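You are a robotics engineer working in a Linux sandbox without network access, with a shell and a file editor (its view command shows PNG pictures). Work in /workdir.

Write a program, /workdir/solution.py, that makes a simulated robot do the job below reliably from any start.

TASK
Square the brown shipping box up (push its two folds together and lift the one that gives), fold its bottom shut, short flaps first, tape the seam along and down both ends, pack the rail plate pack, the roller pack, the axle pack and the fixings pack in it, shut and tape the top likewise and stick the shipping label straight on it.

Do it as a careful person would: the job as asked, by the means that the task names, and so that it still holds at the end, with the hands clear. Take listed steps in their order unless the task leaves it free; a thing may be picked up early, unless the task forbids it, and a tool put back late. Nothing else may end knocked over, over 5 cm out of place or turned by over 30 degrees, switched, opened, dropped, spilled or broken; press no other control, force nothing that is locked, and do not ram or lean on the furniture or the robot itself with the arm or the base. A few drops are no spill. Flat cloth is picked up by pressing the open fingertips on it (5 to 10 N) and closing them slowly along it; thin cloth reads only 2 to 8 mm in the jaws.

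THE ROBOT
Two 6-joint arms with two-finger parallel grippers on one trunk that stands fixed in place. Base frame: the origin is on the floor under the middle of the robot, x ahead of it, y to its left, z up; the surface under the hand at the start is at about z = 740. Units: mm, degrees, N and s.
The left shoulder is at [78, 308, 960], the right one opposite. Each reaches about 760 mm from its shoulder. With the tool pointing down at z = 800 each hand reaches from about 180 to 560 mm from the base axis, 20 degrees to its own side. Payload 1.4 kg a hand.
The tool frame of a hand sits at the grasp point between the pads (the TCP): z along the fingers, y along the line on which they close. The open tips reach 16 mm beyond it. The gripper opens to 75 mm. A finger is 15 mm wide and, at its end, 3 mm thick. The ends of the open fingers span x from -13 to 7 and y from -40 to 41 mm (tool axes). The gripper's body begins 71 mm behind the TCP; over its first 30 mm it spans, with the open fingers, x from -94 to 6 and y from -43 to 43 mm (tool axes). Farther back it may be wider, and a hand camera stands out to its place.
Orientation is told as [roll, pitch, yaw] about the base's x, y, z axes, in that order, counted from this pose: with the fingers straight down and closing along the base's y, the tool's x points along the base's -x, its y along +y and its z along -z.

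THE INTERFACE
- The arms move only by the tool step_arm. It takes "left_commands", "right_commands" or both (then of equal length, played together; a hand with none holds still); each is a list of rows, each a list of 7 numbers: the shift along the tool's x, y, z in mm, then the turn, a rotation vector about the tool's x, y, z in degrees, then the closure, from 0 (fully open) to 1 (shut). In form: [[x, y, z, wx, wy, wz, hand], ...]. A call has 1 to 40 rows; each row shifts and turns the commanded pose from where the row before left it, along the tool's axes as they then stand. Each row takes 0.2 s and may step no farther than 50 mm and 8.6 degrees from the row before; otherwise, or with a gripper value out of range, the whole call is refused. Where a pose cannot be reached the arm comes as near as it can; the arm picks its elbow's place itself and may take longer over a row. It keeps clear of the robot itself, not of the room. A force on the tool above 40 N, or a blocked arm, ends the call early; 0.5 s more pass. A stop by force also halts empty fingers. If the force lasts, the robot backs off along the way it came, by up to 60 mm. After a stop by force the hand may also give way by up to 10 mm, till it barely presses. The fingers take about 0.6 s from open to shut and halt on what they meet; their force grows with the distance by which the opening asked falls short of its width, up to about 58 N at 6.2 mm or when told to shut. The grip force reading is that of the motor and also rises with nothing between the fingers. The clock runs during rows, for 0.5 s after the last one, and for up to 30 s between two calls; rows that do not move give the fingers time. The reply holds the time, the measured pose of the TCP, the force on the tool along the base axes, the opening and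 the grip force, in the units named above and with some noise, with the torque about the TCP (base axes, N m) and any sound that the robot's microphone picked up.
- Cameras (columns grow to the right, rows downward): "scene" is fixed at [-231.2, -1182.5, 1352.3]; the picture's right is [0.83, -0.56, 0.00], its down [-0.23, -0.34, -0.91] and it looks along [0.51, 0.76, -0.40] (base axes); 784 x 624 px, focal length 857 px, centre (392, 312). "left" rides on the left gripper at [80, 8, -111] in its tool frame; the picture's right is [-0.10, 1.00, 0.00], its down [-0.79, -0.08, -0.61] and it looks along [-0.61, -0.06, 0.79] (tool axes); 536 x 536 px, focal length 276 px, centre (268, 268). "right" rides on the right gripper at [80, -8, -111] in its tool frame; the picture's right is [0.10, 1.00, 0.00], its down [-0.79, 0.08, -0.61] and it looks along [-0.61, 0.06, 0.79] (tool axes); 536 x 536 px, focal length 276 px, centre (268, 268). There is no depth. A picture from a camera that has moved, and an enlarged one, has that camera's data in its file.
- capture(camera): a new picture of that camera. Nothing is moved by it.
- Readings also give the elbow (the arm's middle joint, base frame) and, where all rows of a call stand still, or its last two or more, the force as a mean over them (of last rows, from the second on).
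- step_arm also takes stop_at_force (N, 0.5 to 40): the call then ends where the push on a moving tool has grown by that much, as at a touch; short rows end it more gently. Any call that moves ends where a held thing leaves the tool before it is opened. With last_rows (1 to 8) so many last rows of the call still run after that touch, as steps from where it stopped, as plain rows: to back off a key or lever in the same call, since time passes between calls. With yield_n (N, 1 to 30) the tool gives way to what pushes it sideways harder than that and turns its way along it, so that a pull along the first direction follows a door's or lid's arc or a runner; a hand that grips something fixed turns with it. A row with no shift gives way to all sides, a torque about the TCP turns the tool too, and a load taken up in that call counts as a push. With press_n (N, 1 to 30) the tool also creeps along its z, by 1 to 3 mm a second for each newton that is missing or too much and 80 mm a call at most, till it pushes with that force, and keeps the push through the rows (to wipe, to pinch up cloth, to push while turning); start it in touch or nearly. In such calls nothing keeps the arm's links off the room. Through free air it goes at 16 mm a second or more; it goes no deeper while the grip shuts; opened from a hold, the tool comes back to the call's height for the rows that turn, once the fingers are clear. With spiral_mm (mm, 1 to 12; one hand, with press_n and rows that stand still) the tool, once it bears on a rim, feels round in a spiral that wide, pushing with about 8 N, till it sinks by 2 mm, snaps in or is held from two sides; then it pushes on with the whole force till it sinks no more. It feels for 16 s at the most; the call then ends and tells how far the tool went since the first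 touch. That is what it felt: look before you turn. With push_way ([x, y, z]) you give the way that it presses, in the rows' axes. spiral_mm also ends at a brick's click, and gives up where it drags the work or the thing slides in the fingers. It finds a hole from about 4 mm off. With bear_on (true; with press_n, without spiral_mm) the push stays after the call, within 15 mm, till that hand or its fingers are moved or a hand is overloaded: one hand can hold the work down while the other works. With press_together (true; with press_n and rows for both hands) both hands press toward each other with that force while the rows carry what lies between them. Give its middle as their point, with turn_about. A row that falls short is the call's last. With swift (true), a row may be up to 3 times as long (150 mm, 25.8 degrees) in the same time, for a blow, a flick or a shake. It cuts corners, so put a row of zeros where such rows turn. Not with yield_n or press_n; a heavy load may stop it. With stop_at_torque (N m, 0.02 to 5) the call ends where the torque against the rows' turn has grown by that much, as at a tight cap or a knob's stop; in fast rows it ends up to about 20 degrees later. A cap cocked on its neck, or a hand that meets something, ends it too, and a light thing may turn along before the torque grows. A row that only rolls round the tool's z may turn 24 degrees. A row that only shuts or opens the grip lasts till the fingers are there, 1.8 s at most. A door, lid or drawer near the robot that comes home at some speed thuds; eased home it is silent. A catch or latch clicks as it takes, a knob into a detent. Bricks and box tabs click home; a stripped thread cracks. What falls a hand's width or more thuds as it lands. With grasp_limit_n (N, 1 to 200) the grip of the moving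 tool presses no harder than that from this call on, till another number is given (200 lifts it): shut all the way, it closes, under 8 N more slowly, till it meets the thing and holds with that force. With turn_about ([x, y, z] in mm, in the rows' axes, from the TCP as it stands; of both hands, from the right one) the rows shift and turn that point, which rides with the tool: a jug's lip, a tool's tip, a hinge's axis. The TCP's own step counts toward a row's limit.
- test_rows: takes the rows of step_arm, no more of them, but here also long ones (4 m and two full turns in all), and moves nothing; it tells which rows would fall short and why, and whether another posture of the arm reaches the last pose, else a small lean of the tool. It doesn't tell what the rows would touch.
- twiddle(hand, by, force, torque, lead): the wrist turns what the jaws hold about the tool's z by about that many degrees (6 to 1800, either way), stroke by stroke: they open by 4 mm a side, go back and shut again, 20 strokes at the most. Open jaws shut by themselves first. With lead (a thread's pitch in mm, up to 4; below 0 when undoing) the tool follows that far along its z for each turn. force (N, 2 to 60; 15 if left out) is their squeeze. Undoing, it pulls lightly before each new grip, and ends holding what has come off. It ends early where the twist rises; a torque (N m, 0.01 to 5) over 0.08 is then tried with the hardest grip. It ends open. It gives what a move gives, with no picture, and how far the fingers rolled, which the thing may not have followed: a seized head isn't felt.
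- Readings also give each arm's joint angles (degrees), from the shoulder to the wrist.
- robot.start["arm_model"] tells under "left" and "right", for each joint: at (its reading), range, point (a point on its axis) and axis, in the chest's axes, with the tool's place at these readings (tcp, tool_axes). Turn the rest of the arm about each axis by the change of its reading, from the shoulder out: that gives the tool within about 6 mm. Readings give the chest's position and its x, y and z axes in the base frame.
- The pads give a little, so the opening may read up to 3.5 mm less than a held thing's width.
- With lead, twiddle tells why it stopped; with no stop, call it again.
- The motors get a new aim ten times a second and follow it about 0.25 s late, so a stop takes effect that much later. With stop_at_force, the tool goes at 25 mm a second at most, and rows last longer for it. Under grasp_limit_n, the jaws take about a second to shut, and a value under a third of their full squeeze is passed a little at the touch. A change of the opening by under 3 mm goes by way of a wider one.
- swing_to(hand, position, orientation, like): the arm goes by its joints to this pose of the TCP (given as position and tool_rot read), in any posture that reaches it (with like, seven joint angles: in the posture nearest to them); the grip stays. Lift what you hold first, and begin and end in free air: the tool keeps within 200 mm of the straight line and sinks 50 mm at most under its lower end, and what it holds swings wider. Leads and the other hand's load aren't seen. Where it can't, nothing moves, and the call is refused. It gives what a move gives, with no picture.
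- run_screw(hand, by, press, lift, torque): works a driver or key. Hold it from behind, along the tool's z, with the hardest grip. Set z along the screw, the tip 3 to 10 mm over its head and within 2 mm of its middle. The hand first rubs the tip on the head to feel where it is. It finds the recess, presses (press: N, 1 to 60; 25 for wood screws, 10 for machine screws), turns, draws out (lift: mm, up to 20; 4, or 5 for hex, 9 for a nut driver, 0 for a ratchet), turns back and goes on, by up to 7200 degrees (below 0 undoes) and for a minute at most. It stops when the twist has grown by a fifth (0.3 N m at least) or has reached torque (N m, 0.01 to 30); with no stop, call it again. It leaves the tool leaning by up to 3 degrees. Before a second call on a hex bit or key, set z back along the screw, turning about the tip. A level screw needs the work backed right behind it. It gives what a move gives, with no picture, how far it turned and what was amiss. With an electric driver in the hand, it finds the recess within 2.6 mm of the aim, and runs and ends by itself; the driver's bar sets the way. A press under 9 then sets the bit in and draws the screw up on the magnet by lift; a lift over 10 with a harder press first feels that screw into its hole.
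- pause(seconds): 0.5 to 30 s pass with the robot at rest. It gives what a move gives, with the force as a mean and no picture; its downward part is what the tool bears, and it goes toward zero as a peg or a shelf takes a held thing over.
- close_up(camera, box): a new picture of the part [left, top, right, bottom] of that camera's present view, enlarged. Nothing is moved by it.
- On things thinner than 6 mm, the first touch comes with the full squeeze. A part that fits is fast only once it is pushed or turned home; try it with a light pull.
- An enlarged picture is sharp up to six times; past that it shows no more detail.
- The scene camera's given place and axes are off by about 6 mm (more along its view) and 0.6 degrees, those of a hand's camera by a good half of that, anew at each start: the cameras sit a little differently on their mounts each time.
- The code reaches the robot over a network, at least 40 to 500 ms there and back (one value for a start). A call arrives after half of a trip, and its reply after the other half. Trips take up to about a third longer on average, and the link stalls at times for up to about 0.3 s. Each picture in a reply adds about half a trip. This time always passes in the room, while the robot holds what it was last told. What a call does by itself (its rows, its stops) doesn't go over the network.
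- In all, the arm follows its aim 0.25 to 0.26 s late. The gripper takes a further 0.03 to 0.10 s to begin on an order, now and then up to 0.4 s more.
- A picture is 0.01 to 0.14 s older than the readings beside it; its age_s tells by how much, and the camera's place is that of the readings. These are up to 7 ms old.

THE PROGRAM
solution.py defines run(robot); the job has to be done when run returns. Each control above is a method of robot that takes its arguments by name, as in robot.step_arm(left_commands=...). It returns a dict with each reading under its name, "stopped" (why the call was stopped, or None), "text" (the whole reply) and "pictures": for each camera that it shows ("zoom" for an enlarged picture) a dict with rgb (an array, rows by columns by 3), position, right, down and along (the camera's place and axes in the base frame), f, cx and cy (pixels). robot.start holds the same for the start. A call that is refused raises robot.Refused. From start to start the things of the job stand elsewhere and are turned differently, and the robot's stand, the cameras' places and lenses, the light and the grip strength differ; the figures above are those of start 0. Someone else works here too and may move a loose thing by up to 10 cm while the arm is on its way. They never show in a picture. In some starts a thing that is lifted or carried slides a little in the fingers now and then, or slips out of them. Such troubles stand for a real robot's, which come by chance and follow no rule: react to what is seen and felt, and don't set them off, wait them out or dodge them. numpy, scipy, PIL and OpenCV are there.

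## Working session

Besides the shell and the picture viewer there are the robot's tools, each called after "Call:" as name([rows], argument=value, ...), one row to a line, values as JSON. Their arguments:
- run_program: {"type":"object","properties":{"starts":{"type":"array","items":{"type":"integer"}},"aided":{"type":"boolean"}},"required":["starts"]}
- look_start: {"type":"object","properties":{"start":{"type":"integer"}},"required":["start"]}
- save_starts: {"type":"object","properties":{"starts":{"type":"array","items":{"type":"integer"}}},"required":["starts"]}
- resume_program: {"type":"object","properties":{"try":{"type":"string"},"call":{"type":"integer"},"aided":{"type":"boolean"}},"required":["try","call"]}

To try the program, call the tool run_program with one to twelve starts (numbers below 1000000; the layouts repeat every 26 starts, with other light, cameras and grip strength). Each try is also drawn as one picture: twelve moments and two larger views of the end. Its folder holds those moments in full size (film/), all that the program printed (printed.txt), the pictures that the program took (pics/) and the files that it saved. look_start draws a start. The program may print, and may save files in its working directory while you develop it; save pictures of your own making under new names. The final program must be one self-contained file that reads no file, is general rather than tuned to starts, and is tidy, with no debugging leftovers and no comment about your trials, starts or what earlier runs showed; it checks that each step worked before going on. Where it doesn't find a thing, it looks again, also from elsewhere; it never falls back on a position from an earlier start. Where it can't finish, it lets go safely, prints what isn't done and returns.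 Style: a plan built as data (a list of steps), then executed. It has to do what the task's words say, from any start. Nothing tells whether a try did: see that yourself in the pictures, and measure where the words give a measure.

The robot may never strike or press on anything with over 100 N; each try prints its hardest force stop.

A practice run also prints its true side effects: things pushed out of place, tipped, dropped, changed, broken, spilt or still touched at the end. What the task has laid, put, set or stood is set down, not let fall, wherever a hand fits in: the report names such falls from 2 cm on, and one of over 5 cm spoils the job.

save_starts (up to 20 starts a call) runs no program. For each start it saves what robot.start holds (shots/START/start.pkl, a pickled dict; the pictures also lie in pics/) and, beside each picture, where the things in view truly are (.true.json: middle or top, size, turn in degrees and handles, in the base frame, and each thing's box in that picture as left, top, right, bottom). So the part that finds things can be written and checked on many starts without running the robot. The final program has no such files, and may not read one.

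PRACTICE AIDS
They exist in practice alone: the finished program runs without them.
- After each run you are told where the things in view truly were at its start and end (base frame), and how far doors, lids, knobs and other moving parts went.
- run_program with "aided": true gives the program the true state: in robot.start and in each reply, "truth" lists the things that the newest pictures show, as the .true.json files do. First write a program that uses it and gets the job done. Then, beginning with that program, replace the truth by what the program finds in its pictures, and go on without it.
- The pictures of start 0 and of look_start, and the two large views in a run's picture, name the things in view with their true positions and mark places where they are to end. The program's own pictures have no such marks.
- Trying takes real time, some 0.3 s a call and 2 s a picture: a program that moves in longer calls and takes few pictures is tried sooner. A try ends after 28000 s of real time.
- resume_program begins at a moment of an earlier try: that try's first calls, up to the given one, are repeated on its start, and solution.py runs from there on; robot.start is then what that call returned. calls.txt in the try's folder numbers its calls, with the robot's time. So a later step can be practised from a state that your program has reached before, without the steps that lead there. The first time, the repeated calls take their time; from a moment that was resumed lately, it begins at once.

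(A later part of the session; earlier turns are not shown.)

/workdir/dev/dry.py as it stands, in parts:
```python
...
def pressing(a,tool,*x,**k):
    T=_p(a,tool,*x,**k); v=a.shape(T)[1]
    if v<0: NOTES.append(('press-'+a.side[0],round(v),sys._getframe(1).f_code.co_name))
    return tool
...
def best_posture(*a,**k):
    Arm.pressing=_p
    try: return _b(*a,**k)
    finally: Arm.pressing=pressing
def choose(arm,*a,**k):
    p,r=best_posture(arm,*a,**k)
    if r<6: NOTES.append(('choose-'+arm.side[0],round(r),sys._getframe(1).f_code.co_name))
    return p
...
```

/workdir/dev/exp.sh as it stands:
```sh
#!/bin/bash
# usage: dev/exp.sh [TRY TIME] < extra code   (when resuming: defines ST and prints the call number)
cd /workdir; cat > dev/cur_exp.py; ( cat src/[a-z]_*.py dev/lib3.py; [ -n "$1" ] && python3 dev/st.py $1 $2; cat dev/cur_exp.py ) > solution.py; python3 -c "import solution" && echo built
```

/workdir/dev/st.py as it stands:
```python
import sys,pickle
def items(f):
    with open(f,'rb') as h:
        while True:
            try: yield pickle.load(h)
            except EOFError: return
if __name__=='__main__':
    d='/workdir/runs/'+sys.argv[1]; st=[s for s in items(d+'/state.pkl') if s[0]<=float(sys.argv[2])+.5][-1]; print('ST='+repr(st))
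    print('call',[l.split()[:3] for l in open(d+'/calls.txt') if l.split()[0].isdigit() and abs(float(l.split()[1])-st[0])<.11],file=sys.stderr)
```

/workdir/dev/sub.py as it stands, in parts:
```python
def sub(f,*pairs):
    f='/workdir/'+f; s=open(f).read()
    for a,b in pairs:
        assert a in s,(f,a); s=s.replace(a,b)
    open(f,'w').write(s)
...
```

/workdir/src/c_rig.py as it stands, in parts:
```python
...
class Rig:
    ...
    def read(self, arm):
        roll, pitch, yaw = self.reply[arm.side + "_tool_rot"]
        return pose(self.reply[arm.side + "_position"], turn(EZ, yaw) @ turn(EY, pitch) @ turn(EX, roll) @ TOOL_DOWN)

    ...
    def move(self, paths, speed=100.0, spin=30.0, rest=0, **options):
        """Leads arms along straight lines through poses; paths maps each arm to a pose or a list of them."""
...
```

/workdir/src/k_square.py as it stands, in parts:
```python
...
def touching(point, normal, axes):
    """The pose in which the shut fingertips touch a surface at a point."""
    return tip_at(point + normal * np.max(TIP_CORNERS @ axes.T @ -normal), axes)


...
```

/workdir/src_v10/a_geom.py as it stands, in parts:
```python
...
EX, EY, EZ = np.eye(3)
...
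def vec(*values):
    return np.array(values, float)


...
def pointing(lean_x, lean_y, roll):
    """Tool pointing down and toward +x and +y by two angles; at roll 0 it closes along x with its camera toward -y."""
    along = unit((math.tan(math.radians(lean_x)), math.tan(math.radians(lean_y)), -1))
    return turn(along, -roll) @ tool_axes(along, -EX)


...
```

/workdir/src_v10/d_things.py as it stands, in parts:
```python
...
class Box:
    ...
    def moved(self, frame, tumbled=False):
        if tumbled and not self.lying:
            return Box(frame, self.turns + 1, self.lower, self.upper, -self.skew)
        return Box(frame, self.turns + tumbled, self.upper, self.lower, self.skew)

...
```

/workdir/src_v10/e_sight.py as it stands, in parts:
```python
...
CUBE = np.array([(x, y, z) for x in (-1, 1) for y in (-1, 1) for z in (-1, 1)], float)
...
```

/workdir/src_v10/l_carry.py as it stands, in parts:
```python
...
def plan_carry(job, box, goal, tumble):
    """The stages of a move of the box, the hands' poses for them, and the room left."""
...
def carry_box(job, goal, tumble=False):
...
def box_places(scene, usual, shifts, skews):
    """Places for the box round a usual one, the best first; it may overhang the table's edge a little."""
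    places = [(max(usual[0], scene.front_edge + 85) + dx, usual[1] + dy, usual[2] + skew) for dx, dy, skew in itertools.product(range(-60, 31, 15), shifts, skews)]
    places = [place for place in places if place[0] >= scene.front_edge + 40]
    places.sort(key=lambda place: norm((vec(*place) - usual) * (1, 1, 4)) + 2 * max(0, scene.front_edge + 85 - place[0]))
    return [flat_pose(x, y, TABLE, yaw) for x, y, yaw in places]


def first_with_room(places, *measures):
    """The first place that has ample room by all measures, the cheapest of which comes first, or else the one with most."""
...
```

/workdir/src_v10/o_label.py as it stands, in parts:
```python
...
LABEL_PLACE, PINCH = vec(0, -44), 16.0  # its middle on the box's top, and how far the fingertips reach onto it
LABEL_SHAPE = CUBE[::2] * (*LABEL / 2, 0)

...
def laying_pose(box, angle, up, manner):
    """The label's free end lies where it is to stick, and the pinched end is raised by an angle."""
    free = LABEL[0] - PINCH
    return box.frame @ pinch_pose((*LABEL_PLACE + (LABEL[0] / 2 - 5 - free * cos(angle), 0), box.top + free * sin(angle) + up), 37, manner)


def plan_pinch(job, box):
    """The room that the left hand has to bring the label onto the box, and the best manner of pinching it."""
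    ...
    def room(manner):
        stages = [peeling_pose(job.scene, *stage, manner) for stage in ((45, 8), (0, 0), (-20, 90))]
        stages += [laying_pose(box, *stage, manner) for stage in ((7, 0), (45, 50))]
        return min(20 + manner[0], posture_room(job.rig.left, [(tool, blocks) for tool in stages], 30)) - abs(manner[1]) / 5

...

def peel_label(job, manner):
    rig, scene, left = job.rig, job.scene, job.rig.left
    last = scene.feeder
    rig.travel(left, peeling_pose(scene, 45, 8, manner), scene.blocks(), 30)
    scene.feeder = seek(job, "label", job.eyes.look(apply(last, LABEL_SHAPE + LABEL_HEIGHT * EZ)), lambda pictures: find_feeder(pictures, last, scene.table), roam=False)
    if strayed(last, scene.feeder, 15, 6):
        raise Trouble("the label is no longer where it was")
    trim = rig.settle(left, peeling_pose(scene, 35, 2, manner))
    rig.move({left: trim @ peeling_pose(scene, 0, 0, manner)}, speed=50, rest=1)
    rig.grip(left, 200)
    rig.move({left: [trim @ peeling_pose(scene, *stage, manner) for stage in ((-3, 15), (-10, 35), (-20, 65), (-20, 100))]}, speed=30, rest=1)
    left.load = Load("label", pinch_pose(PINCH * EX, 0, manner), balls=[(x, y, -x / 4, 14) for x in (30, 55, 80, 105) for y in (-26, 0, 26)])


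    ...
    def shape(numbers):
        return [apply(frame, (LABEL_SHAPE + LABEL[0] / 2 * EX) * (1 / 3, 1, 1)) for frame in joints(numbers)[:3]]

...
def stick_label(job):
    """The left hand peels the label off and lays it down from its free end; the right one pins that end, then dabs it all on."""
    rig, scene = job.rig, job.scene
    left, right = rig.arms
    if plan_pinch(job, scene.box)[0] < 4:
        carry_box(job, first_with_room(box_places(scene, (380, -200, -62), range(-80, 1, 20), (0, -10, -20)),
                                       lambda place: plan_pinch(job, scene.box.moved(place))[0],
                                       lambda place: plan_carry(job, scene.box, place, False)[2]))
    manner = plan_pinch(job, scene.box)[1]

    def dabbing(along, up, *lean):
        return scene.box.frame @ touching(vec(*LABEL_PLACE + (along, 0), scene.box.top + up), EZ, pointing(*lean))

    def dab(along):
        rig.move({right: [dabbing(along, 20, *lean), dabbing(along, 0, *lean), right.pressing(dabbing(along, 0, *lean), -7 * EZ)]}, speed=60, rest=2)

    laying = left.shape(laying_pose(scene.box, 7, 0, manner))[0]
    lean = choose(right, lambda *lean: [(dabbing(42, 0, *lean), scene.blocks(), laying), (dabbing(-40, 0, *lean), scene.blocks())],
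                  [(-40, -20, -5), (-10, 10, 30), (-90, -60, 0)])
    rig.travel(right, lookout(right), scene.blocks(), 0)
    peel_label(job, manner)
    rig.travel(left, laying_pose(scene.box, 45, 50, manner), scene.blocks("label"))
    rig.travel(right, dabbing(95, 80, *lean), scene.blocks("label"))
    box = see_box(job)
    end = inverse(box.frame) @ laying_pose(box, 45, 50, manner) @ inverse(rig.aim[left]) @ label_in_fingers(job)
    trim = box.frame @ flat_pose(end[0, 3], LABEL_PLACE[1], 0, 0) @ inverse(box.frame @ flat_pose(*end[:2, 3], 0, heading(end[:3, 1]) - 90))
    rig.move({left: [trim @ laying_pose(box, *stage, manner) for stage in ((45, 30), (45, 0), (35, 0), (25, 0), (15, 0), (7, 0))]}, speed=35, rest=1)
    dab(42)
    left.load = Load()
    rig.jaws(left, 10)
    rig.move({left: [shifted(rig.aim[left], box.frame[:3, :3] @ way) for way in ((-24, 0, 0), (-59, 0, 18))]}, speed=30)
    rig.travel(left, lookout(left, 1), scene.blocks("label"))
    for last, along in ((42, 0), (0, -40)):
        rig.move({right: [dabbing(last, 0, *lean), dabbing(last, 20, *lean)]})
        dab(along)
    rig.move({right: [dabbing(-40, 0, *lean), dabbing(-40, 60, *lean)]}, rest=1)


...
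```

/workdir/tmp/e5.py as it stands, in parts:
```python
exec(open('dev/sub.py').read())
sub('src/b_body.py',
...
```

```bash
cd /workdir && cat > tmp/e1.py <<'EOF'
exec(open('dev/sub.py').read())
sub('src/o_label.py',
('''def peel_label(job, manner):''','''def dabbing_pose(box, along, up, *lean):
    return box.frame @ touching(vec(*LABEL_PLACE + (along, 0), box.top + up), EZ, pointing(*lean))


def plan_dabs(job, box, tries):
    """The lean with which the right hand can dab the label on beside the left one, and its room."""
    blocks = job.scene.blocks("box") + box.blocks()
    laying = job.rig.left.shape(laying_pose(box, 7, 0, plan_pinch(job, box)[1]), 10)[0]

    def cases(*lean):
        return [(dabbing_pose(box, 42, 0, *lean), blocks, laying), (dabbing_pose(box, -40, 0, *lean), blocks), (dabbing_pose(box, *WAITING, *lean), blocks)]

    return best_posture(job.rig.right, cases, [(-40, -20, -5), (-10, 10, 30), (-90, -60, 0)], tries=tries)


def peel_label(job, manner):'''),
('''LABEL_SHAPE = CUBE''','''WAITING = (95, 80)  # how far along and above the label's place the right fingertips wait
LABEL_SHAPE = CUBE'''),
('''    if plan_pinch(job, scene.box)[0] < 4:
        carry_box(job, first_with_room(box_places(scene, (380, -200, -62), range(-80, 1, 20), (0, -10, -20)),
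                                       lambda place: plan_pinch(job, scene.box.moved(place))[0],
                                       lambda place: plan_carry(job, scene.box, place, False)[2]))
    manner = plan_pinch(job, scene.box)[1]

    def dabbing(along, up, *lean):
        return scene.box.frame @ touching(vec(*LABEL_PLACE + (along, 0), scene.box.top + up), EZ, pointing(*lean))

    def dab(along):
        rig.move({right: [dabbing(along, 20, *lean), dabbing(along, 0, *lean), right.pressing(dabbing(along, 0, *lean), -7 * EZ)]}, speed=60, rest=2)

    laying = left.shape(laying_pose(scene.box, 7, 0, manner))[0]
    lean = choose(right, lambda *lean: [(dabbing(42, 0, *lean), scene.blocks(), laying), (dabbing(-40, 0, *lean), scene.blocks())],
                  [(-40, -20, -5), (-10, 10, 30), (-90, -60, 0)])
''','''    rooms = (lambda place: plan_pinch(job, scene.box.moved(place))[0], lambda place: plan_dabs(job, scene.box.moved(place), 30)[1])
    if min(room(scene.box.frame) for room in rooms) < 4:
        carry_box(job, first_with_room(box_places(scene, (380, -200, -62), range(-80, 1, 20), (0, -10, -20)), *rooms,
                                       lambda place: plan_carry(job, scene.box, place, False)[2]))
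    manner, lean = plan_pinch(job, scene.box)[1], plan_dabs(job, scene.box, 100)[0]

    def dabbing(along, up):
        return dabbing_pose(scene.box, along, up, *lean)

    def dab(along):
        rig.move({right: [dabbing(along, 20), dabbing(along, 0), right.pressing(dabbing(along, 0), -7 * EZ)]}, speed=60, rest=2)

'''),
('dabbing(95, 80, *lean)','dabbing(*WAITING)'),
('[dabbing(last, 0, *lean), dabbing(last, 20, *lean)]','[dabbing(last, 0), dabbing(last, 20)]'),
('[dabbing(-40, 0, *lean), dabbing(-40, 60, *lean)]','[dabbing(-40, 0), dabbing(-40, 60)]'),
)
EOF
python3 tmp/e1.py; (timeout 570 python3 dev/dry.py 15 1 3 5 6 8 9 10 > tmp/dryA.txt 2>&1 & timeout 570 python3 dev/dry.py 17 11 12 13 14 19 20 21 > tmp/dryB.txt 2>&1; wait); grep -v "pin \|plan_lowering': [45]}" tmp/dryA.txt tmp/dryB.txt -h | cut -c1-260; grep -h "pin " tmp/dryA.txt tmp/dryB.txt | awk '{print $2}' | tr '\n' ' '
```

```text
15 sim 901 cpu 53 (517, -171, -96) (525, -89, -96) (457, -20, -92) (457, -175, -47) (475, -158, -47) (457, 40, -84) (457, -160, -47) (475, -143, -47)
1 sim 876 cpu 56 (448, -227, -66) (415, -152, -66) (365, -20, -92) (380, -160, -53) (400, -145, -53) (365, -20, -92) (380, -160, -53) (400, -145, -53) (365, -260, -62)
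3 sim 887 cpu 68 (389, -254, -63) (399, -275, -63) (335, -20, -92) (380, -160, -53) (400, -145, -53) (335, -20, -92) (380, -160, -53) (400, -145, -53) (380, -200, -62)
5 sim 896 cpu 68 (427, -304, -90) (427, -222, -90) (365, -20, -92) (380, -160, -53) (400, -145, -53) (365, 0, -92) (380, -160, -53) (400, -145, -53)
6 sim 920 cpu 63 (490, -303, -90) (490, -251, -90) (397, -20, -92) (397, -160, -52) (417, -144, -52) (397, 0, -92) (397, -160, -52) (417, -144, -52)
8 sim 872 cpu 54 (421, -327, -83) (415, -275, -83) (365, -20, -92) (380, -160, -53) (400, -145, -53) (365, -20, -92) (380, -160, -53) (400, -145, -53) (380, -200, -62)
9 sim 890 cpu 72 (419, -286, -100) (420, -279, -100) (365, -20, -92) (380, -160, -53) (400, -145, -53) (365, -20, -92) (380, -160, -53) (400, -145, -53) (335, -280, -62)
  10 put the rail plate pack  {'load-l@take_pack': -2} 
10 sim 838 cpu 64 (425, -157, -100) (429, -135, -100) (365, -20, -92) (380, -160, -53) (400, -145, -53) (365, -20, -92) (380, -160, -53) (400, -145, -53)
17 sim 877 cpu 49 (507, -211, -83) (497, -130, -83) (449, -20, -92) (449, -175, -47) (467, -158, -47) (419, 0, -92) (449, -160, -47) (467, -143, -47)
11 sim 926 cpu 62 (514, -206, -93) (514, -199, -93) (453, -20, -92) (453, -175, -47) (471, -158, -47) (453, 40, -92) (453, -160, -51) (472, -144, -51) (438, -240, -62)
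  12 square the box up {'hit-l@square_box': -2, 'load-l@square_box': -2} 
12 sim 892 cpu 66 (458, -368, -84) (449, -286, -84) (335, -20, -92) (380, -160, -53) (400, -145, -53) (335, -20, -92) (380, -160, -53) (400, -145, -53)
13 sim 841 cpu 58 (449, -178, -105) (466, -114, -105) (389, -20, -92) (389, -160, -52) (409, -145, -52) (389, 0, -92) (389, -160, -52) (409, -145, -52)
  14 put the roller pack in {'choose-l@plan_lowering': 3} 
14 sim 875 cpu 63 (488, -244, -90) (488, -192, -90) (393, -20, -92) (393, -160, -52) (413, -145, -52) (393, -20, -84) (393, -160, -52) (413, -145, -52)
  19 put the roller pack in {'choose-l@plan_lowering': 3} 
19 sim 919 cpu 56 (494, -250, -90) (494, -198, -90) (401, -20, -92) (401, -160, -51) (420, -144, -51) (401, -20, -84) (401, -160, -51) (420, -144, -51)
  20 square the box up {'press-r@lifting': -13} 
  20 put the roller pack in {'choose-l@plan_lowering': 3} 
20 sim 918 cpu 69 (506, -282, -91) (506, -320, -91) (393, -20, -92) (393, -160, -52) (413, -145, -52) (393, -20, -84) (393, -160, -52) (413, -145, -52) (393, -200, -62)
  21 square the box up {'press-r@lifting': -12} 
  21 put the roller pack in {'choose-l@plan_lowering': 3} 
21 sim 888 cpu 63 (522, -202, -63) (484, -129, -63) (401, -20, -92) (401, -160, -51) (420, -144, -51) (401, -20, -84) (401, -160, -51) (420, -144, -51)
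18 28 21 28 21 28 21 28 21 28 21 28 21 28 21 28 22 28 20 26 21 28 21 28 21 28 23 28 21 28 23 28 
```

```bash
cd /workdir && cp -r src src_v11 && echo | dev/exp.sh; wc -l solution.py
```

```text
built
2718 solution.py
```

Call:
run_program(starts=[106,108,111,115,145,120,121,122,127,124,125,142])

```text
start 106: the program ran to its end; ended at 1062 s after 554 calls; force stops 0; side effects: none; picture: runs/072_start106/film.png
truly, at the start (base frame, mm): rail plate pack middle [421.0, 72.0, 754.0], turned 174.0 degrees; brown shipping box inside top [385.0, -162.0, 828.0], turned -75.0 degrees; roller pack middle [397.0, 161.0, 755.0], turned 19.0 degrees; axle pack middle [502.0, 164.0, 751.0], turned 88.0 degrees; fixings pack middle [419.0, 299.0, 757.0], turned 63.0 degrees; shipping label middle [655.0, 160.0, 815.0], turned -70.0 degrees; brown shipping box left bottom flap middle [332.0, -140.0, 749.0], turned to 0.0 degrees (shut 90.0, open 0.0); brown shipping box front bottom flap middle [338.0, -175.0, 742.0], turned to 0.0 degrees (shut 90.0, open 0.0); brown shipping box left wall middle [419.0, -116.0, 749.0], turned to 2.0 degrees (shut 90.0, open 0.0); brown shipping box left top flap middle [506.0, -93.0, 749.0], turned to 0.0 degrees (shut 90.0, open 0.0); brown shipping box front top flap middle [519.0, -126.0, 742.0], turned to 0.0 degrees (shut 90.0, open 0.0); brown shipping box back bottom flap middle [382.0, -339.0, 752.0], turned to 0.0 degrees (shut 90.0, open 0.0); brown shipping box back wall middle [473.0, -314.0, 752.0], turned to 178.0 degrees (shut 90.0, open 0.0); brown shipping box right bottom flap middle [395.0, -372.0, 745.0], turned to -0.0 degrees (shut 90.0, open 0.0); brown shipping box right wall middle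 [482.0, -348.0, 745.0], turned to 2.0 degrees (shut 90.0, open 0.0); brown shipping box back top flap middle [563.0, -290.0, 752.0], turned to 0.0 degrees (shut 90.0, open 0.0)
truly, at the end (base frame, mm): brown shipping box middle [441.0, -108.0, 792.0], turned -54.0 degrees; shipping label middle [329.0, -185.0, 845.0], turned -144.0 degrees; brown shipping box right top flap middle [418.0, -226.0, 839.0], turned to 90.0 degrees (shut 90.0, open 0.0); brown shipping box back top flap middle [339.0, -189.0, 843.0], turned to 90.1 degrees (shut 90.0, open 0.0); brown shipping box right wall middle [444.0, -260.0, 792.0], turned to 88.2 degrees (shut 90.0, open 0.0); brown shipping box back wall middle [304.0, -215.0, 792.0], turned to 91.8 degrees (shut 90.0, open 0.0); brown shipping box front top flap middle [406.0, -134.0, 843.0], turned to 90.3 degrees (shut 90.0, open 0.0); red tape gun middle [515.0, -556.0, 769.0], turned -10.0 degrees; brown shipping box left top flap middle [327.0, -97.0, 837.0], turned to 93.1 degrees (shut 90.0, open 0.0); brown shipping box left wall middle [301.0, -63.0, 792.0], turned to 88.2 degrees (shut 90.0, open 0.0)
truly, parts that move: brown shipping box left bottom flap turns from 90 (shut) to 0 (open) degrees: 0 at the start, 0 to 154.2 on the way, 89.7 at the end; brown shipping box front bottom flap turns from 90 (shut) to 0 (open) degrees: 0 at the start, -1.5 to 90.4 on the way, 90 at the end; brown shipping box left wall turns from 90 (shut) to 0 (open) degrees: 2 at the start, 2 to 133.9 on the way, 88.2 at the end; brown shipping box left top flap turns from 90 (shut) to 0 (open) degrees: 0 at the start, 0 to 153.2 on the way, 93.1 at the end; brown shipping box front top flap turns from 90 (shut) to 0 (open) degrees: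 0 at the start, -5.6 to 90.4 on the way, 90.3 at the end; brown shipping box back bottom flap turns from 90 (shut) to 0 (open) degrees: 0 at the start, -1.5 to 90.4 on the way, 90 at the end; brown shipping box back wall turns from 90 (shut) to 0 (open) degrees: 178 at the start, 46.1 to 178 on the way, 91.8 at the end; brown shipping box right bottom flap turns from 90 (shut) to 0 (open) degrees: -0 at the start, -0 to 153.6 on the way, 89.7 at the end

start 108: the program ran to its end; ended at 2254 s after 1003 calls; force stops 0; side effects: none; picture: runs/072_start108/film.png
truly, at the start (base frame, mm): brown shipping box middle [342.0, -117.0, 742.0], turned -86.0 degrees; rail plate pack middle [355.0, 59.0, 754.0], turned 6.0 degrees; brown shipping box inside top [297.0, -120.0, 828.0], turned -86.0 degrees; roller pack middle [234.0, 142.0, 755.0], turned 167.0 degrees; axle pack middle [237.0, 275.0, 751.0], turned -145.0 degrees; fixings pack middle [346.0, 243.0, 757.0], turned 150.0 degrees; shipping label middle [496.0, 199.0, 815.0], turned -91.0 degrees; brown shipping box left wall middle [339.0, -82.0, 749.0], turned to 2.0 degrees (shut 90.0, open 0.0); brown shipping box left bottom flap middle [250.0, -88.0, 749.0], turned to 0.0 degrees (shut 90.0, open 0.0); brown shipping box front bottom flap middle [248.0, -123.0, 742.0], turned to 0.0 degrees (shut 90.0, open 0.0); brown shipping box left top flap middle [429.0, -76.0, 749.0], turned to 0.0 degrees (shut 90.0, open 0.0); brown shipping box front top flap middle [435.0, -111.0, 742.0], turned to 0.0 degrees (shut 90.0, open 0.0); brown shipping box back wall middle [352.0, -287.0, 752.0], turned to 178.0 degrees (shut 90.0, open 0.0); brown shipping box back bottom flap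 middle [258.0, -292.0, 752.0], turned to 0.0 degrees (shut 90.0, open 0.0); brown shipping box back top flap middle [446.0, -281.0, 752.0], turned to 0.0 degrees (shut 90.0, open 0.0); label feeder middle [522.0, 198.0, 777.0], turned -91.0 degrees
truly, at the end (base frame, mm): brown shipping box middle [439.0, -128.0, 792.0], turned -64.0 degrees; rail plate pack middle [400.0, -180.0, 761.0], turned -64.0 degrees; fixings pack middle [392.0, -156.0, 792.0], turned 117.0 degrees; shipping label middle [496.0, 199.0, 815.0], turned -91.0 degrees; brown shipping box back top flap middle [317.0, -195.0, 869.0], turned to 53.1 degrees (shut 90.0, open 0.0); brown shipping box right top flap middle [397.0, -240.0, 840.0], turned to 88.8 degrees (shut 90.0, open 0.0); brown shipping box back wall middle [286.0, -210.0, 792.0], turned to 91.8 degrees (shut 90.0, open 0.0); brown shipping box right wall middle [417.0, -278.0, 792.0], turned to 88.2 degrees (shut 90.0, open 0.0); brown shipping box front top flap middle [408.0, -143.0, 869.0], turned to 53.1 degrees (shut 90.0, open 0.0); red tape gun middle [438.0, -627.0, 786.0], turned 10.0 degrees; brown shipping box left top flap middle [329.0, -98.0, 836.0], turned to 93.6 degrees (shut 90.0, open 0.0); label feeder middle [522.0, 198.0, 777.0], turned -91.0 degrees
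truly, parts that move: brown shipping box left wall turns from 90 (shut) to 0 (open) degrees: 2 at the start, 2 to 133.3 on the way, 88.2 at the end; brown shipping box left bottom flap turns from 90 (shut) to 0 (open) degrees: 0 at the start, 0 to 153.4 on the way, 89.7 at the end; brown shipping box front bottom flap turns from 90 (shut) to 0 (open) degrees: 0 at the start, 0 to 90.3 on the way, 90 at the end; brown shipping box left top flap turns from 90 (shut) to 0 (open) degrees: 0 at the start, 0 to 154 on the way, 93.6 at the end; brown shipping box front top flap turns from 90 (shut) to 0 (open) degrees: 0 at the start, -2.7 to 90.3 on the way, 53.1 at the end; brown shipping box back wall turns from 90 (shut) to 0 (open) degrees: 178 at the start, 46.7 to 178 on the way, 91.8 at the end; brown shipping box back bottom flap turns from 90 (shut) to 0 (open) degrees: 0 at the start, 0 to 90.4 on the way, 90 at the end; brown shipping box back top flap turns from 90 (shut) to 0 (open) degrees: 0 at the start, -0.5 to 90.3 on the way, 53.1 at the end

start 111: the program ran to its end; ended at 1173 s after 565 calls; force stops 0; side effects: none; picture: runs/072_start111/film.png
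truly, at the start (base frame, mm): brown shipping box middle [364.0, -220.0, 742.0], turned -69.0 degrees; rail plate pack middle [393.0, 31.0, 754.0], turned 88.0 degrees; brown shipping box inside top [322.0, -236.0, 828.0], turned -69.0 degrees; roller pack middle [429.0, 211.0, 755.0], turned -3.0 degrees; axle pack middle [494.0, -21.0, 751.0], turned 89.0 degrees; fixings pack middle [303.0, 26.0, 757.0], turned 63.0 degrees; shipping label middle [566.0, 98.0, 815.0], turned -91.0 degrees; brown shipping box left bottom flap middle [268.0, -219.0, 749.0], turned to 0.0 degrees (shut 90.0, open 0.0); brown shipping box front bottom flap middle [276.0, -253.0, 742.0], turned to 0.0 degrees (shut 90.0, open 0.0); brown shipping box left wall middle [352.0, -187.0, 749.0], turned to 2.0 degrees (shut 90.0, open 0.0); brown shipping box left top flap middle [436.0, -156.0, 749.0], turned to 0.0 degrees (shut 90.0, open 0.0); brown shipping box front top flap middle [452.0, -187.0, 742.0], turned to 0.0 degrees (shut 90.0, open 0.0); brown shipping box back bottom flap middle [336.0, -412.0, 752.0], turned to 0.0 degrees (shut 90.0, open 0.0); brown shipping box back wall middle [424.0, -379.0, 752.0], turned to 178.0 degrees (shut 90.0, open 0.0); brown shipping box right bottom flap middle [352.0, -444.0, 745.0], turned to -0.0 degrees (shut 90.0, open 0.0); brown shipping box right wall middle [436.0, -412.0, 745.0], turned to 2.0 degrees (shut 90.0, open 0.0)
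truly, at the end (base frame, mm): brown shipping box middle [443.0, -105.0, 792.0], turned -55.0 degrees; shipping label middle [328.0, -177.0, 845.0], turned -146.0 degrees; brown shipping box right top flap middle [418.0, -223.0, 839.0], turned to 90.0 degrees (shut 90.0, open 0.0); brown shipping box back top flap middle [340.0, -185.0, 843.0], turned to 90.1 degrees (shut 90.0, open 0.0); brown shipping box right wall middle [444.0, -257.0, 792.0], turned to 88.2 degrees (shut 90.0, open 0.0); brown shipping box back wall middle [304.0, -210.0, 792.0], turned to 91.8 degrees (shut 90.0, open 0.0); red tape gun middle [418.0, -627.0, 769.0], turned 33.0 degrees; brown shipping box front top flap middle [408.0, -130.0, 843.0], turned to 90.3 degrees (shut 90.0, open 0.0); label feeder middle [592.0, 98.0, 777.0], turned -90.0 degrees; brown shipping box left top flap middle [330.0, -92.0, 836.0], turned to 93.8 degrees (shut 90.0, open 0.0); brown shipping box left wall middle [304.0, -58.0, 792.0], turned to 88.2 degrees (shut 90.0, open 0.0)
truly, parts that move: brown shipping box left bottom flap turns from 90 (shut) to 0 (open) degrees: 0 at the start, 0 to 154.9 on the way, 89.7 at the end; brown shipping box front bottom flap turns from 90 (shut) to 0 (open) degrees: 0 at the start, 0 to 90.4 on the way, 90 at the end; brown shipping box left wall turns from 90 (shut) to 0 (open) degrees: 2 at the start, 2 to 132.6 on the way, 88.2 at the end; brown shipping box left top flap turns from 90 (shut) to 0 (open) degrees: 0 at the start, 0 to 154.1 on the way, 93.8 at the end; brown shipping box front top flap turns from 90 (shut) to 0 (open) degrees: 0 at the start, -1.4 to 90.4 on the way, 90.3 at the end; brown shipping box back bottom flap turns from 90 (shut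) to 0 (open) degrees: 0 at the start, 0 to 90.5 on the way, 90 at the end; brown shipping box back wall turns from 90 (shut) to 0 (open) degrees: 178 at the start, 47.4 to 178 on the way, 91.8 at the end; brown shipping box right bottom flap turns from 90 (shut) to 0 (open) degrees: -0 at the start, -0 to 153.6 on the way, 89.7 at the end

start 115: the program ran to its end; ended at 1192 s after 614 calls; force stops 0; side effects: none; picture: runs/072_start115/film.png
truly, at the start (base frame, mm): rail plate pack middle [622.0, 241.0, 754.0], turned 12.0 degrees; brown shipping box inside top [472.0, -122.0, 828.0], turned -94.0 degrees; roller pack middle [427.0, 121.0, 755.0], turned -127.0 degrees; axle pack middle [571.0, 65.0, 751.0], turned 122.0 degrees; fixings pack middle [465.0, 229.0, 757.0], turned 130.0 degrees; shipping label middle [728.0, 0.0, 815.0], turned -64.0 degrees; brown shipping box front bottom flap middle [423.0, -119.0, 742.0], turned to 0.0 degrees (shut 90.0, open 0.0); brown shipping box left bottom flap middle [429.0, -84.0, 749.0], turned to 0.0 degrees (shut 90.0, open 0.0); brown shipping box back bottom flap middle [413.0, -288.0, 752.0], turned to 0.0 degrees (shut 90.0, open 0.0); brown shipping box right bottom flap middle [414.0, -323.0, 745.0], turned to -0.0 degrees (shut 90.0, open 0.0); brown shipping box left wall middle [519.0, -89.0, 749.0], turned to 2.0 degrees (shut 90.0, open 0.0); brown shipping box back wall middle [506.0, -294.0, 752.0], turned to 178.0 degrees (shut 90.0, open 0.0); brown shipping box right wall middle [504.0, -329.0, 745.0], turned to 2.0 degrees (shut 90.0, open 0.0); brown shipping box front top flap middle [610.0, -130.0, 742.0], turned to 0.0 degrees (shut 90.0, open 0.0); brown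 shipping box left top flap middle [609.0, -95.0, 749.0], turned to 0.0 degrees (shut 90.0, open 0.0); brown shipping box back top flap middle [600.0, -300.0, 752.0], turned to 0.0 degrees (shut 90.0, open 0.0)
truly, at the end (base frame, mm): brown shipping box middle [528.0, -200.0, 792.0], turned -65.0 degrees; shipping label middle [402.0, -257.0, 845.0], turned -155.0 degrees; brown shipping box back top flap middle [412.0, -261.0, 843.0], turned to 90.1 degrees (shut 90.0, open 0.0); brown shipping box right top flap middle [483.0, -312.0, 839.0], turned to 89.9 degrees (shut 90.0, open 0.0); brown shipping box back wall middle [373.0, -279.0, 792.0], turned to 91.8 degrees (shut 90.0, open 0.0); brown shipping box right wall middle [503.0, -350.0, 792.0], turned to 88.2 degrees (shut 90.0, open 0.0); brown shipping box front top flap middle [489.0, -219.0, 843.0], turned to 90.2 degrees (shut 90.0, open 0.0); brown shipping box left top flap middle [418.0, -168.0, 837.0], turned to 92.9 degrees (shut 90.0, open 0.0); brown shipping box right bottom flap middle [483.0, -312.0, 745.0], turned to 89.7 degrees (shut 90.0, open 0.0); brown shipping box left wall middle [398.0, -130.0, 792.0], turned to 88.2 degrees (shut 90.0, open 0.0)
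truly, parts that move: brown shipping box front bottom flap turns from 90 (shut) to 0 (open) degrees: 0 at the start, 0 to 90.3 on the way, 90 at the end; brown shipping box left bottom flap turns from 90 (shut) to 0 (open) degrees: 0 at the start, 0 to 152.4 on the way, 89.7 at the end; brown shipping box back bottom flap turns from 90 (shut) to 0 (open) degrees: 0 at the start, 0 to 90.3 on the way, 90 at the end; brown shipping box right bottom flap turns from 90 (shut) to 0 (open) degrees: -0 at the start, -0 to 152.5 on the way, 89.7 at the end; brown shipping box left wall turns from 90 (shut) to 0 (open) degrees: 2 at the start, 2 to 134.5 on the way, 88.2 at the end; brown shipping box back wall turns from 90 (shut) to 0 (open) degrees: 178 at the start, 45.5 to 178 on the way, 91.8 at the end; brown shipping box right wall turns from 90 (shut) to 0 (open) degrees: 2 at the start, 2 to 134.5 on the way, 88.2 at the end; brown shipping box front top flap turns from 90 (shut) to 0 (open) degrees: 0 at the start, -3.7 to 90.3 on the way, 90.2 at the end

start 145: the program ran to its end; ended at 591 s after 259 calls; force stops 0; side effects: none; picture: runs/072_start145/film.png
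truly, at the start (base frame, mm): rail plate pack middle [569.0, 78.0, 754.0], turned 4.0 degrees; brown shipping box inside top [478.0, -85.0, 828.0], turned -96.0 degrees; roller pack middle [471.0, 159.0, 755.0], turned -2.0 degrees; axle pack middle [487.0, 263.0, 751.0], turned 147.0 degrees; fixings pack middle [581.0, 176.0, 757.0], turned 175.0 degrees; shipping label middle [743.0, 169.0, 815.0], turned -89.0 degrees; brown shipping box front bottom flap middle [429.0, -79.0, 742.0], turned to 0.0 degrees (shut 90.0, open 0.0); brown shipping box left bottom flap middle [437.0, -45.0, 749.0], turned to 0.0 degrees (shut 90.0, open 0.0); brown shipping box back bottom flap middle [410.0, -248.0, 752.0], turned to 0.0 degrees (shut 90.0, open 0.0); brown shipping box left wall middle [526.0, -55.0, 749.0], turned to 2.0 degrees (shut 90.0, open 0.0); brown shipping box right bottom flap middle [410.0, -283.0, 745.0], turned to -0.0 degrees (shut 90.0, open 0.0); brown shipping box back wall middle [503.0, -258.0, 752.0], turned to 178.0 degrees (shut 90.0, open 0.0); brown shipping box right wall middle [499.0, -294.0, 745.0], turned to 2.0 degrees (shut 90.0, open 0.0); brown shipping box left top flap middle [616.0, -65.0, 749.0], turned to 0.0 degrees (shut 90.0, open 0.0); brown shipping box front top flap middle [615.0, -100.0, 742.0], turned to 0.0 degrees (shut 90.0, open 0.0); brown shipping box back top flap middle [597.0, -269.0, 752.0], turned to 0.0 degrees (shut 90.0, open 0.0)
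truly, at the end (base frame, mm): brown shipping box middle [392.0, -236.0, 876.0], turned -43.0 degrees; rail plate pack middle [462.0, 391.0, 754.0], turned 12.0 degrees; roller pack middle [545.0, 335.0, 755.0], turned 3.0 degrees; axle pack middle [487.0, 263.0, 751.0], turned 147.0 degrees; fixings pack middle [581.0, 176.0, 757.0], turned 175.0 degrees; shipping label middle [743.0, 169.0, 815.0], turned -89.0 degrees; brown shipping box front bottom flap middle [416.0, -211.0, 953.0], turned to 52.9 degrees (shut 90.0, open 0.0); brown shipping box right bottom flap middle [512.0, -228.0, 920.0], turned to 93.7 degrees (shut 90.0, open 0.0); brown shipping box right wall middle [543.0, -259.0, 876.0], turned to 87.8 degrees (shut 90.0, open 0.0); brown shipping box left bottom flap middle [396.0, -122.0, 922.0], turned to 92.1 degrees (shut 90.0, open 0.0); brown shipping box back bottom flap middle [492.0, -139.0, 953.0], turned to 53.0 degrees (shut 90.0, open 0.0); brown shipping box front top flap middle [393.0, -236.0, 783.0], turned to 1.0 degrees (shut 90.0, open 0.0); brown shipping box left wall middle [366.0, -92.0, 876.0], turned to 87.8 degrees (shut 90.0, open 0.0); brown shipping box right top flap middle [543.0, -259.0, 787.0], turned to -0.2 degrees (shut 90.0, open 0.0); brown shipping box back wall middle [516.0, -114.0, 876.0], turned to 92.2 degrees (shut 90.0, open 0.0)
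truly, parts that move: brown shipping box front bottom flap turns from 90 (shut) to 0 (open) degrees: 0 at the start, 0 to 90.3 on the way, 52.9 at the end; brown shipping box left bottom flap turns from 90 (shut) to 0 (open) degrees: 0 at the start, 0 to 152.3 on the way, 92.1 at the end; brown shipping box back bottom flap turns from 90 (shut) to 0 (open) degrees: 0 at the start, 0 to 90.4 on the way, 53 at the end; brown shipping box left wall turns from 90 (shut) to 0 (open) degrees: 2 at the start, 2 to 135 on the way, 87.8 at the end; brown shipping box right bottom flap turns from 90 (shut) to 0 (open) degrees: -0 at the start, -0 to 154.3 on the way, 93.7 at the end; brown shipping box back wall turns from 90 (shut) to 0 (open) degrees: 178 at the start, 45 to 178 on the way, 92.2 at the end; brown shipping box right wall turns from 90 (shut) to 0 (open) degrees: 2 at the start, 2 to 135 on the way, 87.8 at the end; brown shipping box left top flap turns from 90 (shut) to 0 (open) degrees: 0 at the start, 0 to 0 on the way, -0 at the end

start 120: the program ran to its end; ended at 1242 s after 612 calls; force stops 1, the hardest at 40 N; side effects: none; picture: runs/072_start120/film.png
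truly, at the start (base frame, mm): rail plate pack middle [424.0, -34.0, 754.0], turned -174.0 degrees; brown shipping box inside top [377.0, -229.0, 828.0], turned -76.0 degrees; roller pack middle [506.0, 88.0, 755.0], turned -36.0 degrees; axle pack middle [391.0, 187.0, 751.0], turned 179.0 degrees; fixings pack middle [651.0, 176.0, 757.0], turned 95.0 degrees; shipping label middle [669.0, -29.0, 815.0], turned -125.0 degrees; brown shipping box left bottom flap middle [324.0, -206.0, 749.0], turned to 0.0 degrees (shut 90.0, open 0.0); brown shipping box front bottom flap middle [329.0, -241.0, 742.0], turned to 0.0 degrees (shut 90.0, open 0.0); brown shipping box left wall middle [412.0, -185.0, 749.0], turned to 2.0 degrees (shut 90.0, open 0.0); brown shipping box back bottom flap middle [370.0, -406.0, 752.0], turned to 0.0 degrees (shut 90.0, open 0.0); brown shipping box left top flap middle [499.0, -163.0, 749.0], turned to 0.0 degrees (shut 90.0, open 0.0); brown shipping box back wall middle [461.0, -384.0, 752.0], turned to 178.0 degrees (shut 90.0, open 0.0); brown shipping box front top flap middle [511.0, -196.0, 742.0], turned to 0.0 degrees (shut 90.0, open 0.0); brown shipping box right bottom flap middle [382.0, -439.0, 745.0], turned to -0.0 degrees (shut 90.0, open 0.0); brown shipping box right wall middle [470.0, -418.0, 745.0], turned to 2.0 degrees (shut 90.0, open 0.0); brown shipping box back top flap middle [552.0, -361.0, 752.0], turned to 0.0 degrees (shut 90.0, open 0.0)
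truly, at the end (base frame, mm): brown shipping box middle [468.0, -105.0, 792.0], turned -54.0 degrees; shipping label middle [359.0, -182.0, 845.0], turned -144.0 degrees; brown shipping box right top flap middle [444.0, -223.0, 839.0], turned to 89.9 degrees (shut 90.0, open 0.0); brown shipping box back top flap middle [365.0, -186.0, 843.0], turned to 90.2 degrees (shut 90.0, open 0.0); brown shipping box back wall middle [330.0, -211.0, 792.0], turned to 91.8 degrees (shut 90.0, open 0.0); brown shipping box right wall middle [470.0, -257.0, 792.0], turned to 88.2 degrees (shut 90.0, open 0.0); brown shipping box front top flap middle [433.0, -131.0, 843.0], turned to 90.2 degrees (shut 90.0, open 0.0); brown shipping box left top flap middle [354.0, -94.0, 837.0], turned to 93.1 degrees (shut 90.0, open 0.0); brown shipping box back bottom flap middle [365.0, -186.0, 742.0], turned to 90.0 degrees (shut 90.0, open 0.0); brown shipping box left wall middle [327.0, -60.0, 792.0], turned to 88.2 degrees (shut 90.0, open 0.0)
truly, parts that move: brown shipping box left bottom flap turns from 90 (shut) to 0 (open) degrees: 0 at the start, 0 to 153 on the way, 89.7 at the end; brown shipping box front bottom flap turns from 90 (shut) to 0 (open) degrees: 0 at the start, 0 to 90.4 on the way, 90 at the end; brown shipping box left wall turns from 90 (shut) to 0 (open) degrees: 2 at the start, 2 to 132.8 on the way, 88.2 at the end; brown shipping box back bottom flap turns from 90 (shut) to 0 (open) degrees: 0 at the start, 0 to 90.4 on the way, 90 at the end; brown shipping box left top flap turns from 90 (shut) to 0 (open) degrees: 0 at the start, 0 to 153.3 on the way, 93.1 at the end; brown shipping box back wall turns from 90 (shut) to 0 (open) degrees: 178 at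 the start, 47.2 to 178 on the way, 91.8 at the end; brown shipping box front top flap turns from 90 (shut) to 0 (open) degrees: 0 at the start, -2 to 90.3 on the way, 90.2 at the end; brown shipping box right bottom flap turns from 90 (shut) to 0 (open) degrees: -0 at the start, -0 to 152.1 on the way, 89.7 at the end

start 121: the program ran to its end; ended at 1109 s after 571 calls; force stops 0; side effects: none; picture: runs/072_start121/film.png
truly, at the start (base frame, mm): brown shipping box middle [499.0, -127.0, 742.0], turned -83.0 degrees; rail plate pack middle [566.0, 79.0, 754.0], turned -166.0 degrees; brown shipping box inside top [454.0, -133.0, 828.0], turned -83.0 degrees; roller pack middle [503.0, 189.0, 755.0], turned -130.0 degrees; axle pack middle [515.0, 297.0, 751.0], turned -52.0 degrees; fixings pack middle [619.0, 277.0, 757.0], turned 107.0 degrees; shipping label middle [726.0, 42.0, 815.0], turned -83.0 degrees; brown shipping box left bottom flap middle [405.0, -103.0, 749.0], turned to 0.0 degrees (shut 90.0, open 0.0); brown shipping box front bottom flap middle [405.0, -138.0, 742.0], turned to 0.0 degrees (shut 90.0, open 0.0); brown shipping box back bottom flap middle [425.0, -307.0, 752.0], turned to 0.0 degrees (shut 90.0, open 0.0); brown shipping box left wall middle [494.0, -93.0, 749.0], turned to 2.0 degrees (shut 90.0, open 0.0); brown shipping box right bottom flap middle [433.0, -342.0, 745.0], turned to -0.0 degrees (shut 90.0, open 0.0); brown shipping box back wall middle [518.0, -296.0, 752.0], turned to 178.0 degrees (shut 90.0, open 0.0); brown shipping box right wall middle [523.0, -331.0, 745.0], turned to 2.0 degrees (shut 90.0, open 0.0); brown shipping box left top flap middle [584.0, -82.0, 749.0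], turned to 0.0 degrees (shut 90.0, open 0.0); brown shipping box front top flap middle [592.0, -116.0, 742.0], turned to 0.0 degrees (shut 90.0, open 0.0)
truly, at the end (base frame, mm): brown shipping box middle [510.0, -99.0, 792.0], turned -49.0 degrees; shipping label middle [405.0, -185.0, 845.0], turned -139.0 degrees; brown shipping box back top flap middle [415.0, -188.0, 843.0], turned to 90.2 degrees (shut 90.0, open 0.0); brown shipping box right top flap middle [497.0, -218.0, 839.0], turned to 89.9 degrees (shut 90.0, open 0.0); brown shipping box back wall middle [383.0, -217.0, 792.0], turned to 91.8 degrees (shut 90.0, open 0.0); brown shipping box right wall middle [527.0, -249.0, 792.0], turned to 88.2 degrees (shut 90.0, open 0.0); brown shipping box front top flap middle [478.0, -127.0, 843.0], turned to 90.2 degrees (shut 90.0, open 0.0); brown shipping box left top flap middle [395.0, -98.0, 836.0], turned to 93.7 degrees (shut 90.0, open 0.0); brown shipping box left wall middle [366.0, -66.0, 792.0], turned to 88.2 degrees (shut 90.0, open 0.0)
truly, parts that move: brown shipping box left bottom flap turns from 90 (shut) to 0 (open) degrees: 0 at the start, 0 to 152.4 on the way, 89.7 at the end; brown shipping box front bottom flap turns from 90 (shut) to 0 (open) degrees: 0 at the start, 0 to 90.3 on the way, 90 at the end; brown shipping box back bottom flap turns from 90 (shut) to 0 (open) degrees: 0 at the start, 0 to 90.3 on the way, 90 at the end; brown shipping box left wall turns from 90 (shut) to 0 (open) degrees: 2 at the start, 2 to 134.3 on the way, 88.2 at the end; brown shipping box right bottom flap turns from 90 (shut) to 0 (open) degrees: -0 at the start, -0 to 152.7 on the way, 89.7 at the end; brown shipping box back wall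 turns from 90 (shut) to 0 (open) degrees: 178 at the start, 45.7 to 178 on the way, 91.8 at the end; brown shipping box right wall turns from 90 (shut) to 0 (open) degrees: 2 at the start, 2 to 134.3 on the way, 88.2 at the end; brown shipping box left top flap turns from 90 (shut) to 0 (open) degrees: 0 at the start, 0 to 154.1 on the way, 93.7 at the end

start 122: the program ran to its end; ended at 1089 s after 544 calls; force stops 0; side effects: none; picture: runs/072_start122/film.png
truly, at the start (base frame, mm): brown shipping box middle [345.0, -165.0, 742.0], turned -90.0 degrees; rail plate pack middle [295.0, 25.0, 754.0], turned 0.0 degrees; brown shipping box inside top [300.0, -165.0, 828.0], turned -90.0 degrees; roller pack middle [456.0, 224.0, 755.0], turned 56.0 degrees; axle pack middle [543.0, -68.0, 751.0], turned -125.0 degrees; fixings pack middle [317.0, 204.0, 757.0], turned 149.0 degrees; shipping label middle [520.0, 70.0, 815.0], turned -90.0 degrees; brown shipping box left wall middle [345.0, -130.0, 749.0], turned to 2.0 degrees (shut 90.0, open 0.0); brown shipping box back wall middle [345.0, -335.0, 752.0], turned to 178.0 degrees (shut 90.0, open 0.0); brown shipping box front bottom flap middle [251.0, -165.0, 742.0], turned to 0.0 degrees (shut 90.0, open 0.0); brown shipping box left bottom flap middle [255.0, -130.0, 749.0], turned to 0.0 degrees (shut 90.0, open 0.0); brown shipping box back bottom flap middle [251.0, -335.0, 752.0], turned to 0.0 degrees (shut 90.0, open 0.0); brown shipping box front top flap middle [439.0, -165.0, 742.0], turned to 0.0 degrees (shut 90.0, open 0.0); brown shipping box left top flap middle [435.0, -130.0, 749.0], turned to 0.0 degrees (shut 90.0, open 0.0); label feeder middle [546.0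, 70.0, 777.0], turned -90.0 degrees; brown shipping box back top flap middle [439.0, -335.0, 752.0], turned to 0.0 degrees (shut 90.0, open 0.0)
truly, at the end (base frame, mm): brown shipping box middle [453.0, -113.0, 792.0], turned -55.0 degrees; shipping label middle [342.0, -189.0, 845.0], turned -145.0 degrees; brown shipping box right top flap middle [428.0, -230.0, 839.0], turned to 90.0 degrees (shut 90.0, open 0.0); brown shipping box back top flap middle [349.0, -192.0, 843.0], turned to 90.1 degrees (shut 90.0, open 0.0); brown shipping box right wall middle [453.0, -265.0, 792.0], turned to 88.2 degrees (shut 90.0, open 0.0); brown shipping box back wall middle [314.0, -217.0, 792.0], turned to 91.8 degrees (shut 90.0, open 0.0); red tape gun middle [372.0, -598.0, 769.0], turned 10.0 degrees; brown shipping box front top flap middle [418.0, -138.0, 843.0], turned to 90.3 degrees (shut 90.0, open 0.0); brown shipping box left top flap middle [339.0, -100.0, 836.0], turned to 93.7 degrees (shut 90.0, open 0.0); label feeder middle [546.0, 70.0, 777.0], turned -90.0 degrees
truly, parts that move: brown shipping box left wall turns from 90 (shut) to 0 (open) degrees: 2 at the start, 2 to 132.8 on the way, 88.2 at the end; brown shipping box back wall turns from 90 (shut) to 0 (open) degrees: 178 at the start, 47.2 to 178 on the way, 91.8 at the end; brown shipping box front bottom flap turns from 90 (shut) to 0 (open) degrees: 0 at the start, -1.5 to 90.4 on the way, 90 at the end; brown shipping box left bottom flap turns from 90 (shut) to 0 (open) degrees: 0 at the start, 0 to 153.2 on the way, 89.7 at the end; brown shipping box back bottom flap turns from 90 (shut) to 0 (open) degrees: 0 at the start, -1.5 to 90.3 on the way, 90 at the end; brown shipping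 box front top flap turns from 90 (shut) to 0 (open) degrees: 0 at the start, -3.2 to 90.4 on the way, 90.3 at the end; brown shipping box left top flap turns from 90 (shut) to 0 (open) degrees: 0 at the start, 0 to 154.2 on the way, 93.7 at the end; brown shipping box back top flap turns from 90 (shut) to 0 (open) degrees: 0 at the start, 0 to 90.3 on the way, 90.1 at the end

start 127: the program ran to its end; ended at 1313 s after 661 calls; force stops 0; side effects: none; picture: runs/072_start127/film.png
truly, at the start (base frame, mm): brown shipping box middle [371.0, -255.0, 742.0], turned -83.0 degrees; rail plate pack middle [459.0, 122.0, 754.0], turned 1.0 degrees; brown shipping box inside top [326.0, -260.0, 828.0], turned -83.0 degrees; roller pack middle [395.0, -57.0, 755.0], turned 72.0 degrees; axle pack middle [634.0, -212.0, 751.0], turned -79.0 degrees; fixings pack middle [374.0, 208.0, 757.0], turned 175.0 degrees; shipping label middle [521.0, 4.0, 815.0], turned -87.0 degrees; brown shipping box left bottom flap middle [277.0, -231.0, 749.0], turned to 0.0 degrees (shut 90.0, open 0.0); brown shipping box front bottom flap middle [277.0, -267.0, 742.0], turned to 0.0 degrees (shut 90.0, open 0.0); brown shipping box left wall middle [366.0, -220.0, 749.0], turned to 2.0 degrees (shut 90.0, open 0.0); brown shipping box left top flap middle [455.0, -208.0, 749.0], turned to 0.0 degrees (shut 90.0, open 0.0); brown shipping box front top flap middle [464.0, -243.0, 742.0], turned to 0.0 degrees (shut 90.0, open 0.0); brown shipping box back bottom flap middle [299.0, -435.0, 752.0], turned to 0.0 degrees (shut 90.0, open 0.0); brown shipping box back wall middle [392.0, -423.0, 752.0], turned to 178.0 degrees (shut 90.0, open 0.0); brown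 shipping box right bottom flap middle [307.0, -469.0, 745.0], turned to -0.0 degrees (shut 90.0, open 0.0); brown shipping box right wall middle [397.0, -458.0, 745.0], turned to 2.0 degrees (shut 90.0, open 0.0)
truly, at the end (base frame, mm): brown shipping box middle [466.0, -151.0, 792.0], turned -61.0 degrees; shipping label middle [347.0, -216.0, 845.0], turned -152.0 degrees; brown shipping box right top flap middle [428.0, -265.0, 839.0], turned to 90.0 degrees (shut 90.0, open 0.0); brown shipping box back top flap middle [354.0, -219.0, 843.0], turned to 90.0 degrees (shut 90.0, open 0.0); brown shipping box right wall middle [450.0, -302.0, 792.0], turned to 88.2 degrees (shut 90.0, open 0.0); brown shipping box back wall middle [317.0, -240.0, 792.0], turned to 91.8 degrees (shut 90.0, open 0.0); brown shipping box front top flap middle [428.0, -172.0, 843.0], turned to 90.3 degrees (shut 90.0, open 0.0); brown shipping box left top flap middle [354.0, -126.0, 836.0], turned to 94.3 degrees (shut 90.0, open 0.0); brown shipping box back bottom flap middle [354.0, -219.0, 742.0], turned to 90.0 degrees (shut 90.0, open 0.0)
truly, parts that move: brown shipping box left bottom flap turns from 90 (shut) to 0 (open) degrees: 0 at the start, 0 to 153.4 on the way, 89.7 at the end; brown shipping box front bottom flap turns from 90 (shut) to 0 (open) degrees: 0 at the start, 0 to 90.4 on the way, 90 at the end; brown shipping box left wall turns from 90 (shut) to 0 (open) degrees: 2 at the start, 2 to 135 on the way, 88.2 at the end; brown shipping box left top flap turns from 90 (shut) to 0 (open) degrees: 0 at the start, 0 to 155 on the way, 94.3 at the end; brown shipping box front top flap turns from 90 (shut) to 0 (open) degrees: 0 at the start, -2.3 to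 90.4 on the way, 90.3 at the end; brown shipping box back bottom flap turns from 90 (shut) to 0 (open) degrees: 0 at the start, 0 to 90.3 on the way, 90 at the end; brown shipping box back wall turns from 90 (shut) to 0 (open) degrees: 178 at the start, 45 to 178 on the way, 91.8 at the end; brown shipping box right bottom flap turns from 90 (shut) to 0 (open) degrees: -0 at the start, -0 to 150.7 on the way, 89.7 at the end

start 124: the program ran to its end; ended at 1223 s after 641 calls; force stops 0; side effects: none; picture: runs/072_start124/film.png
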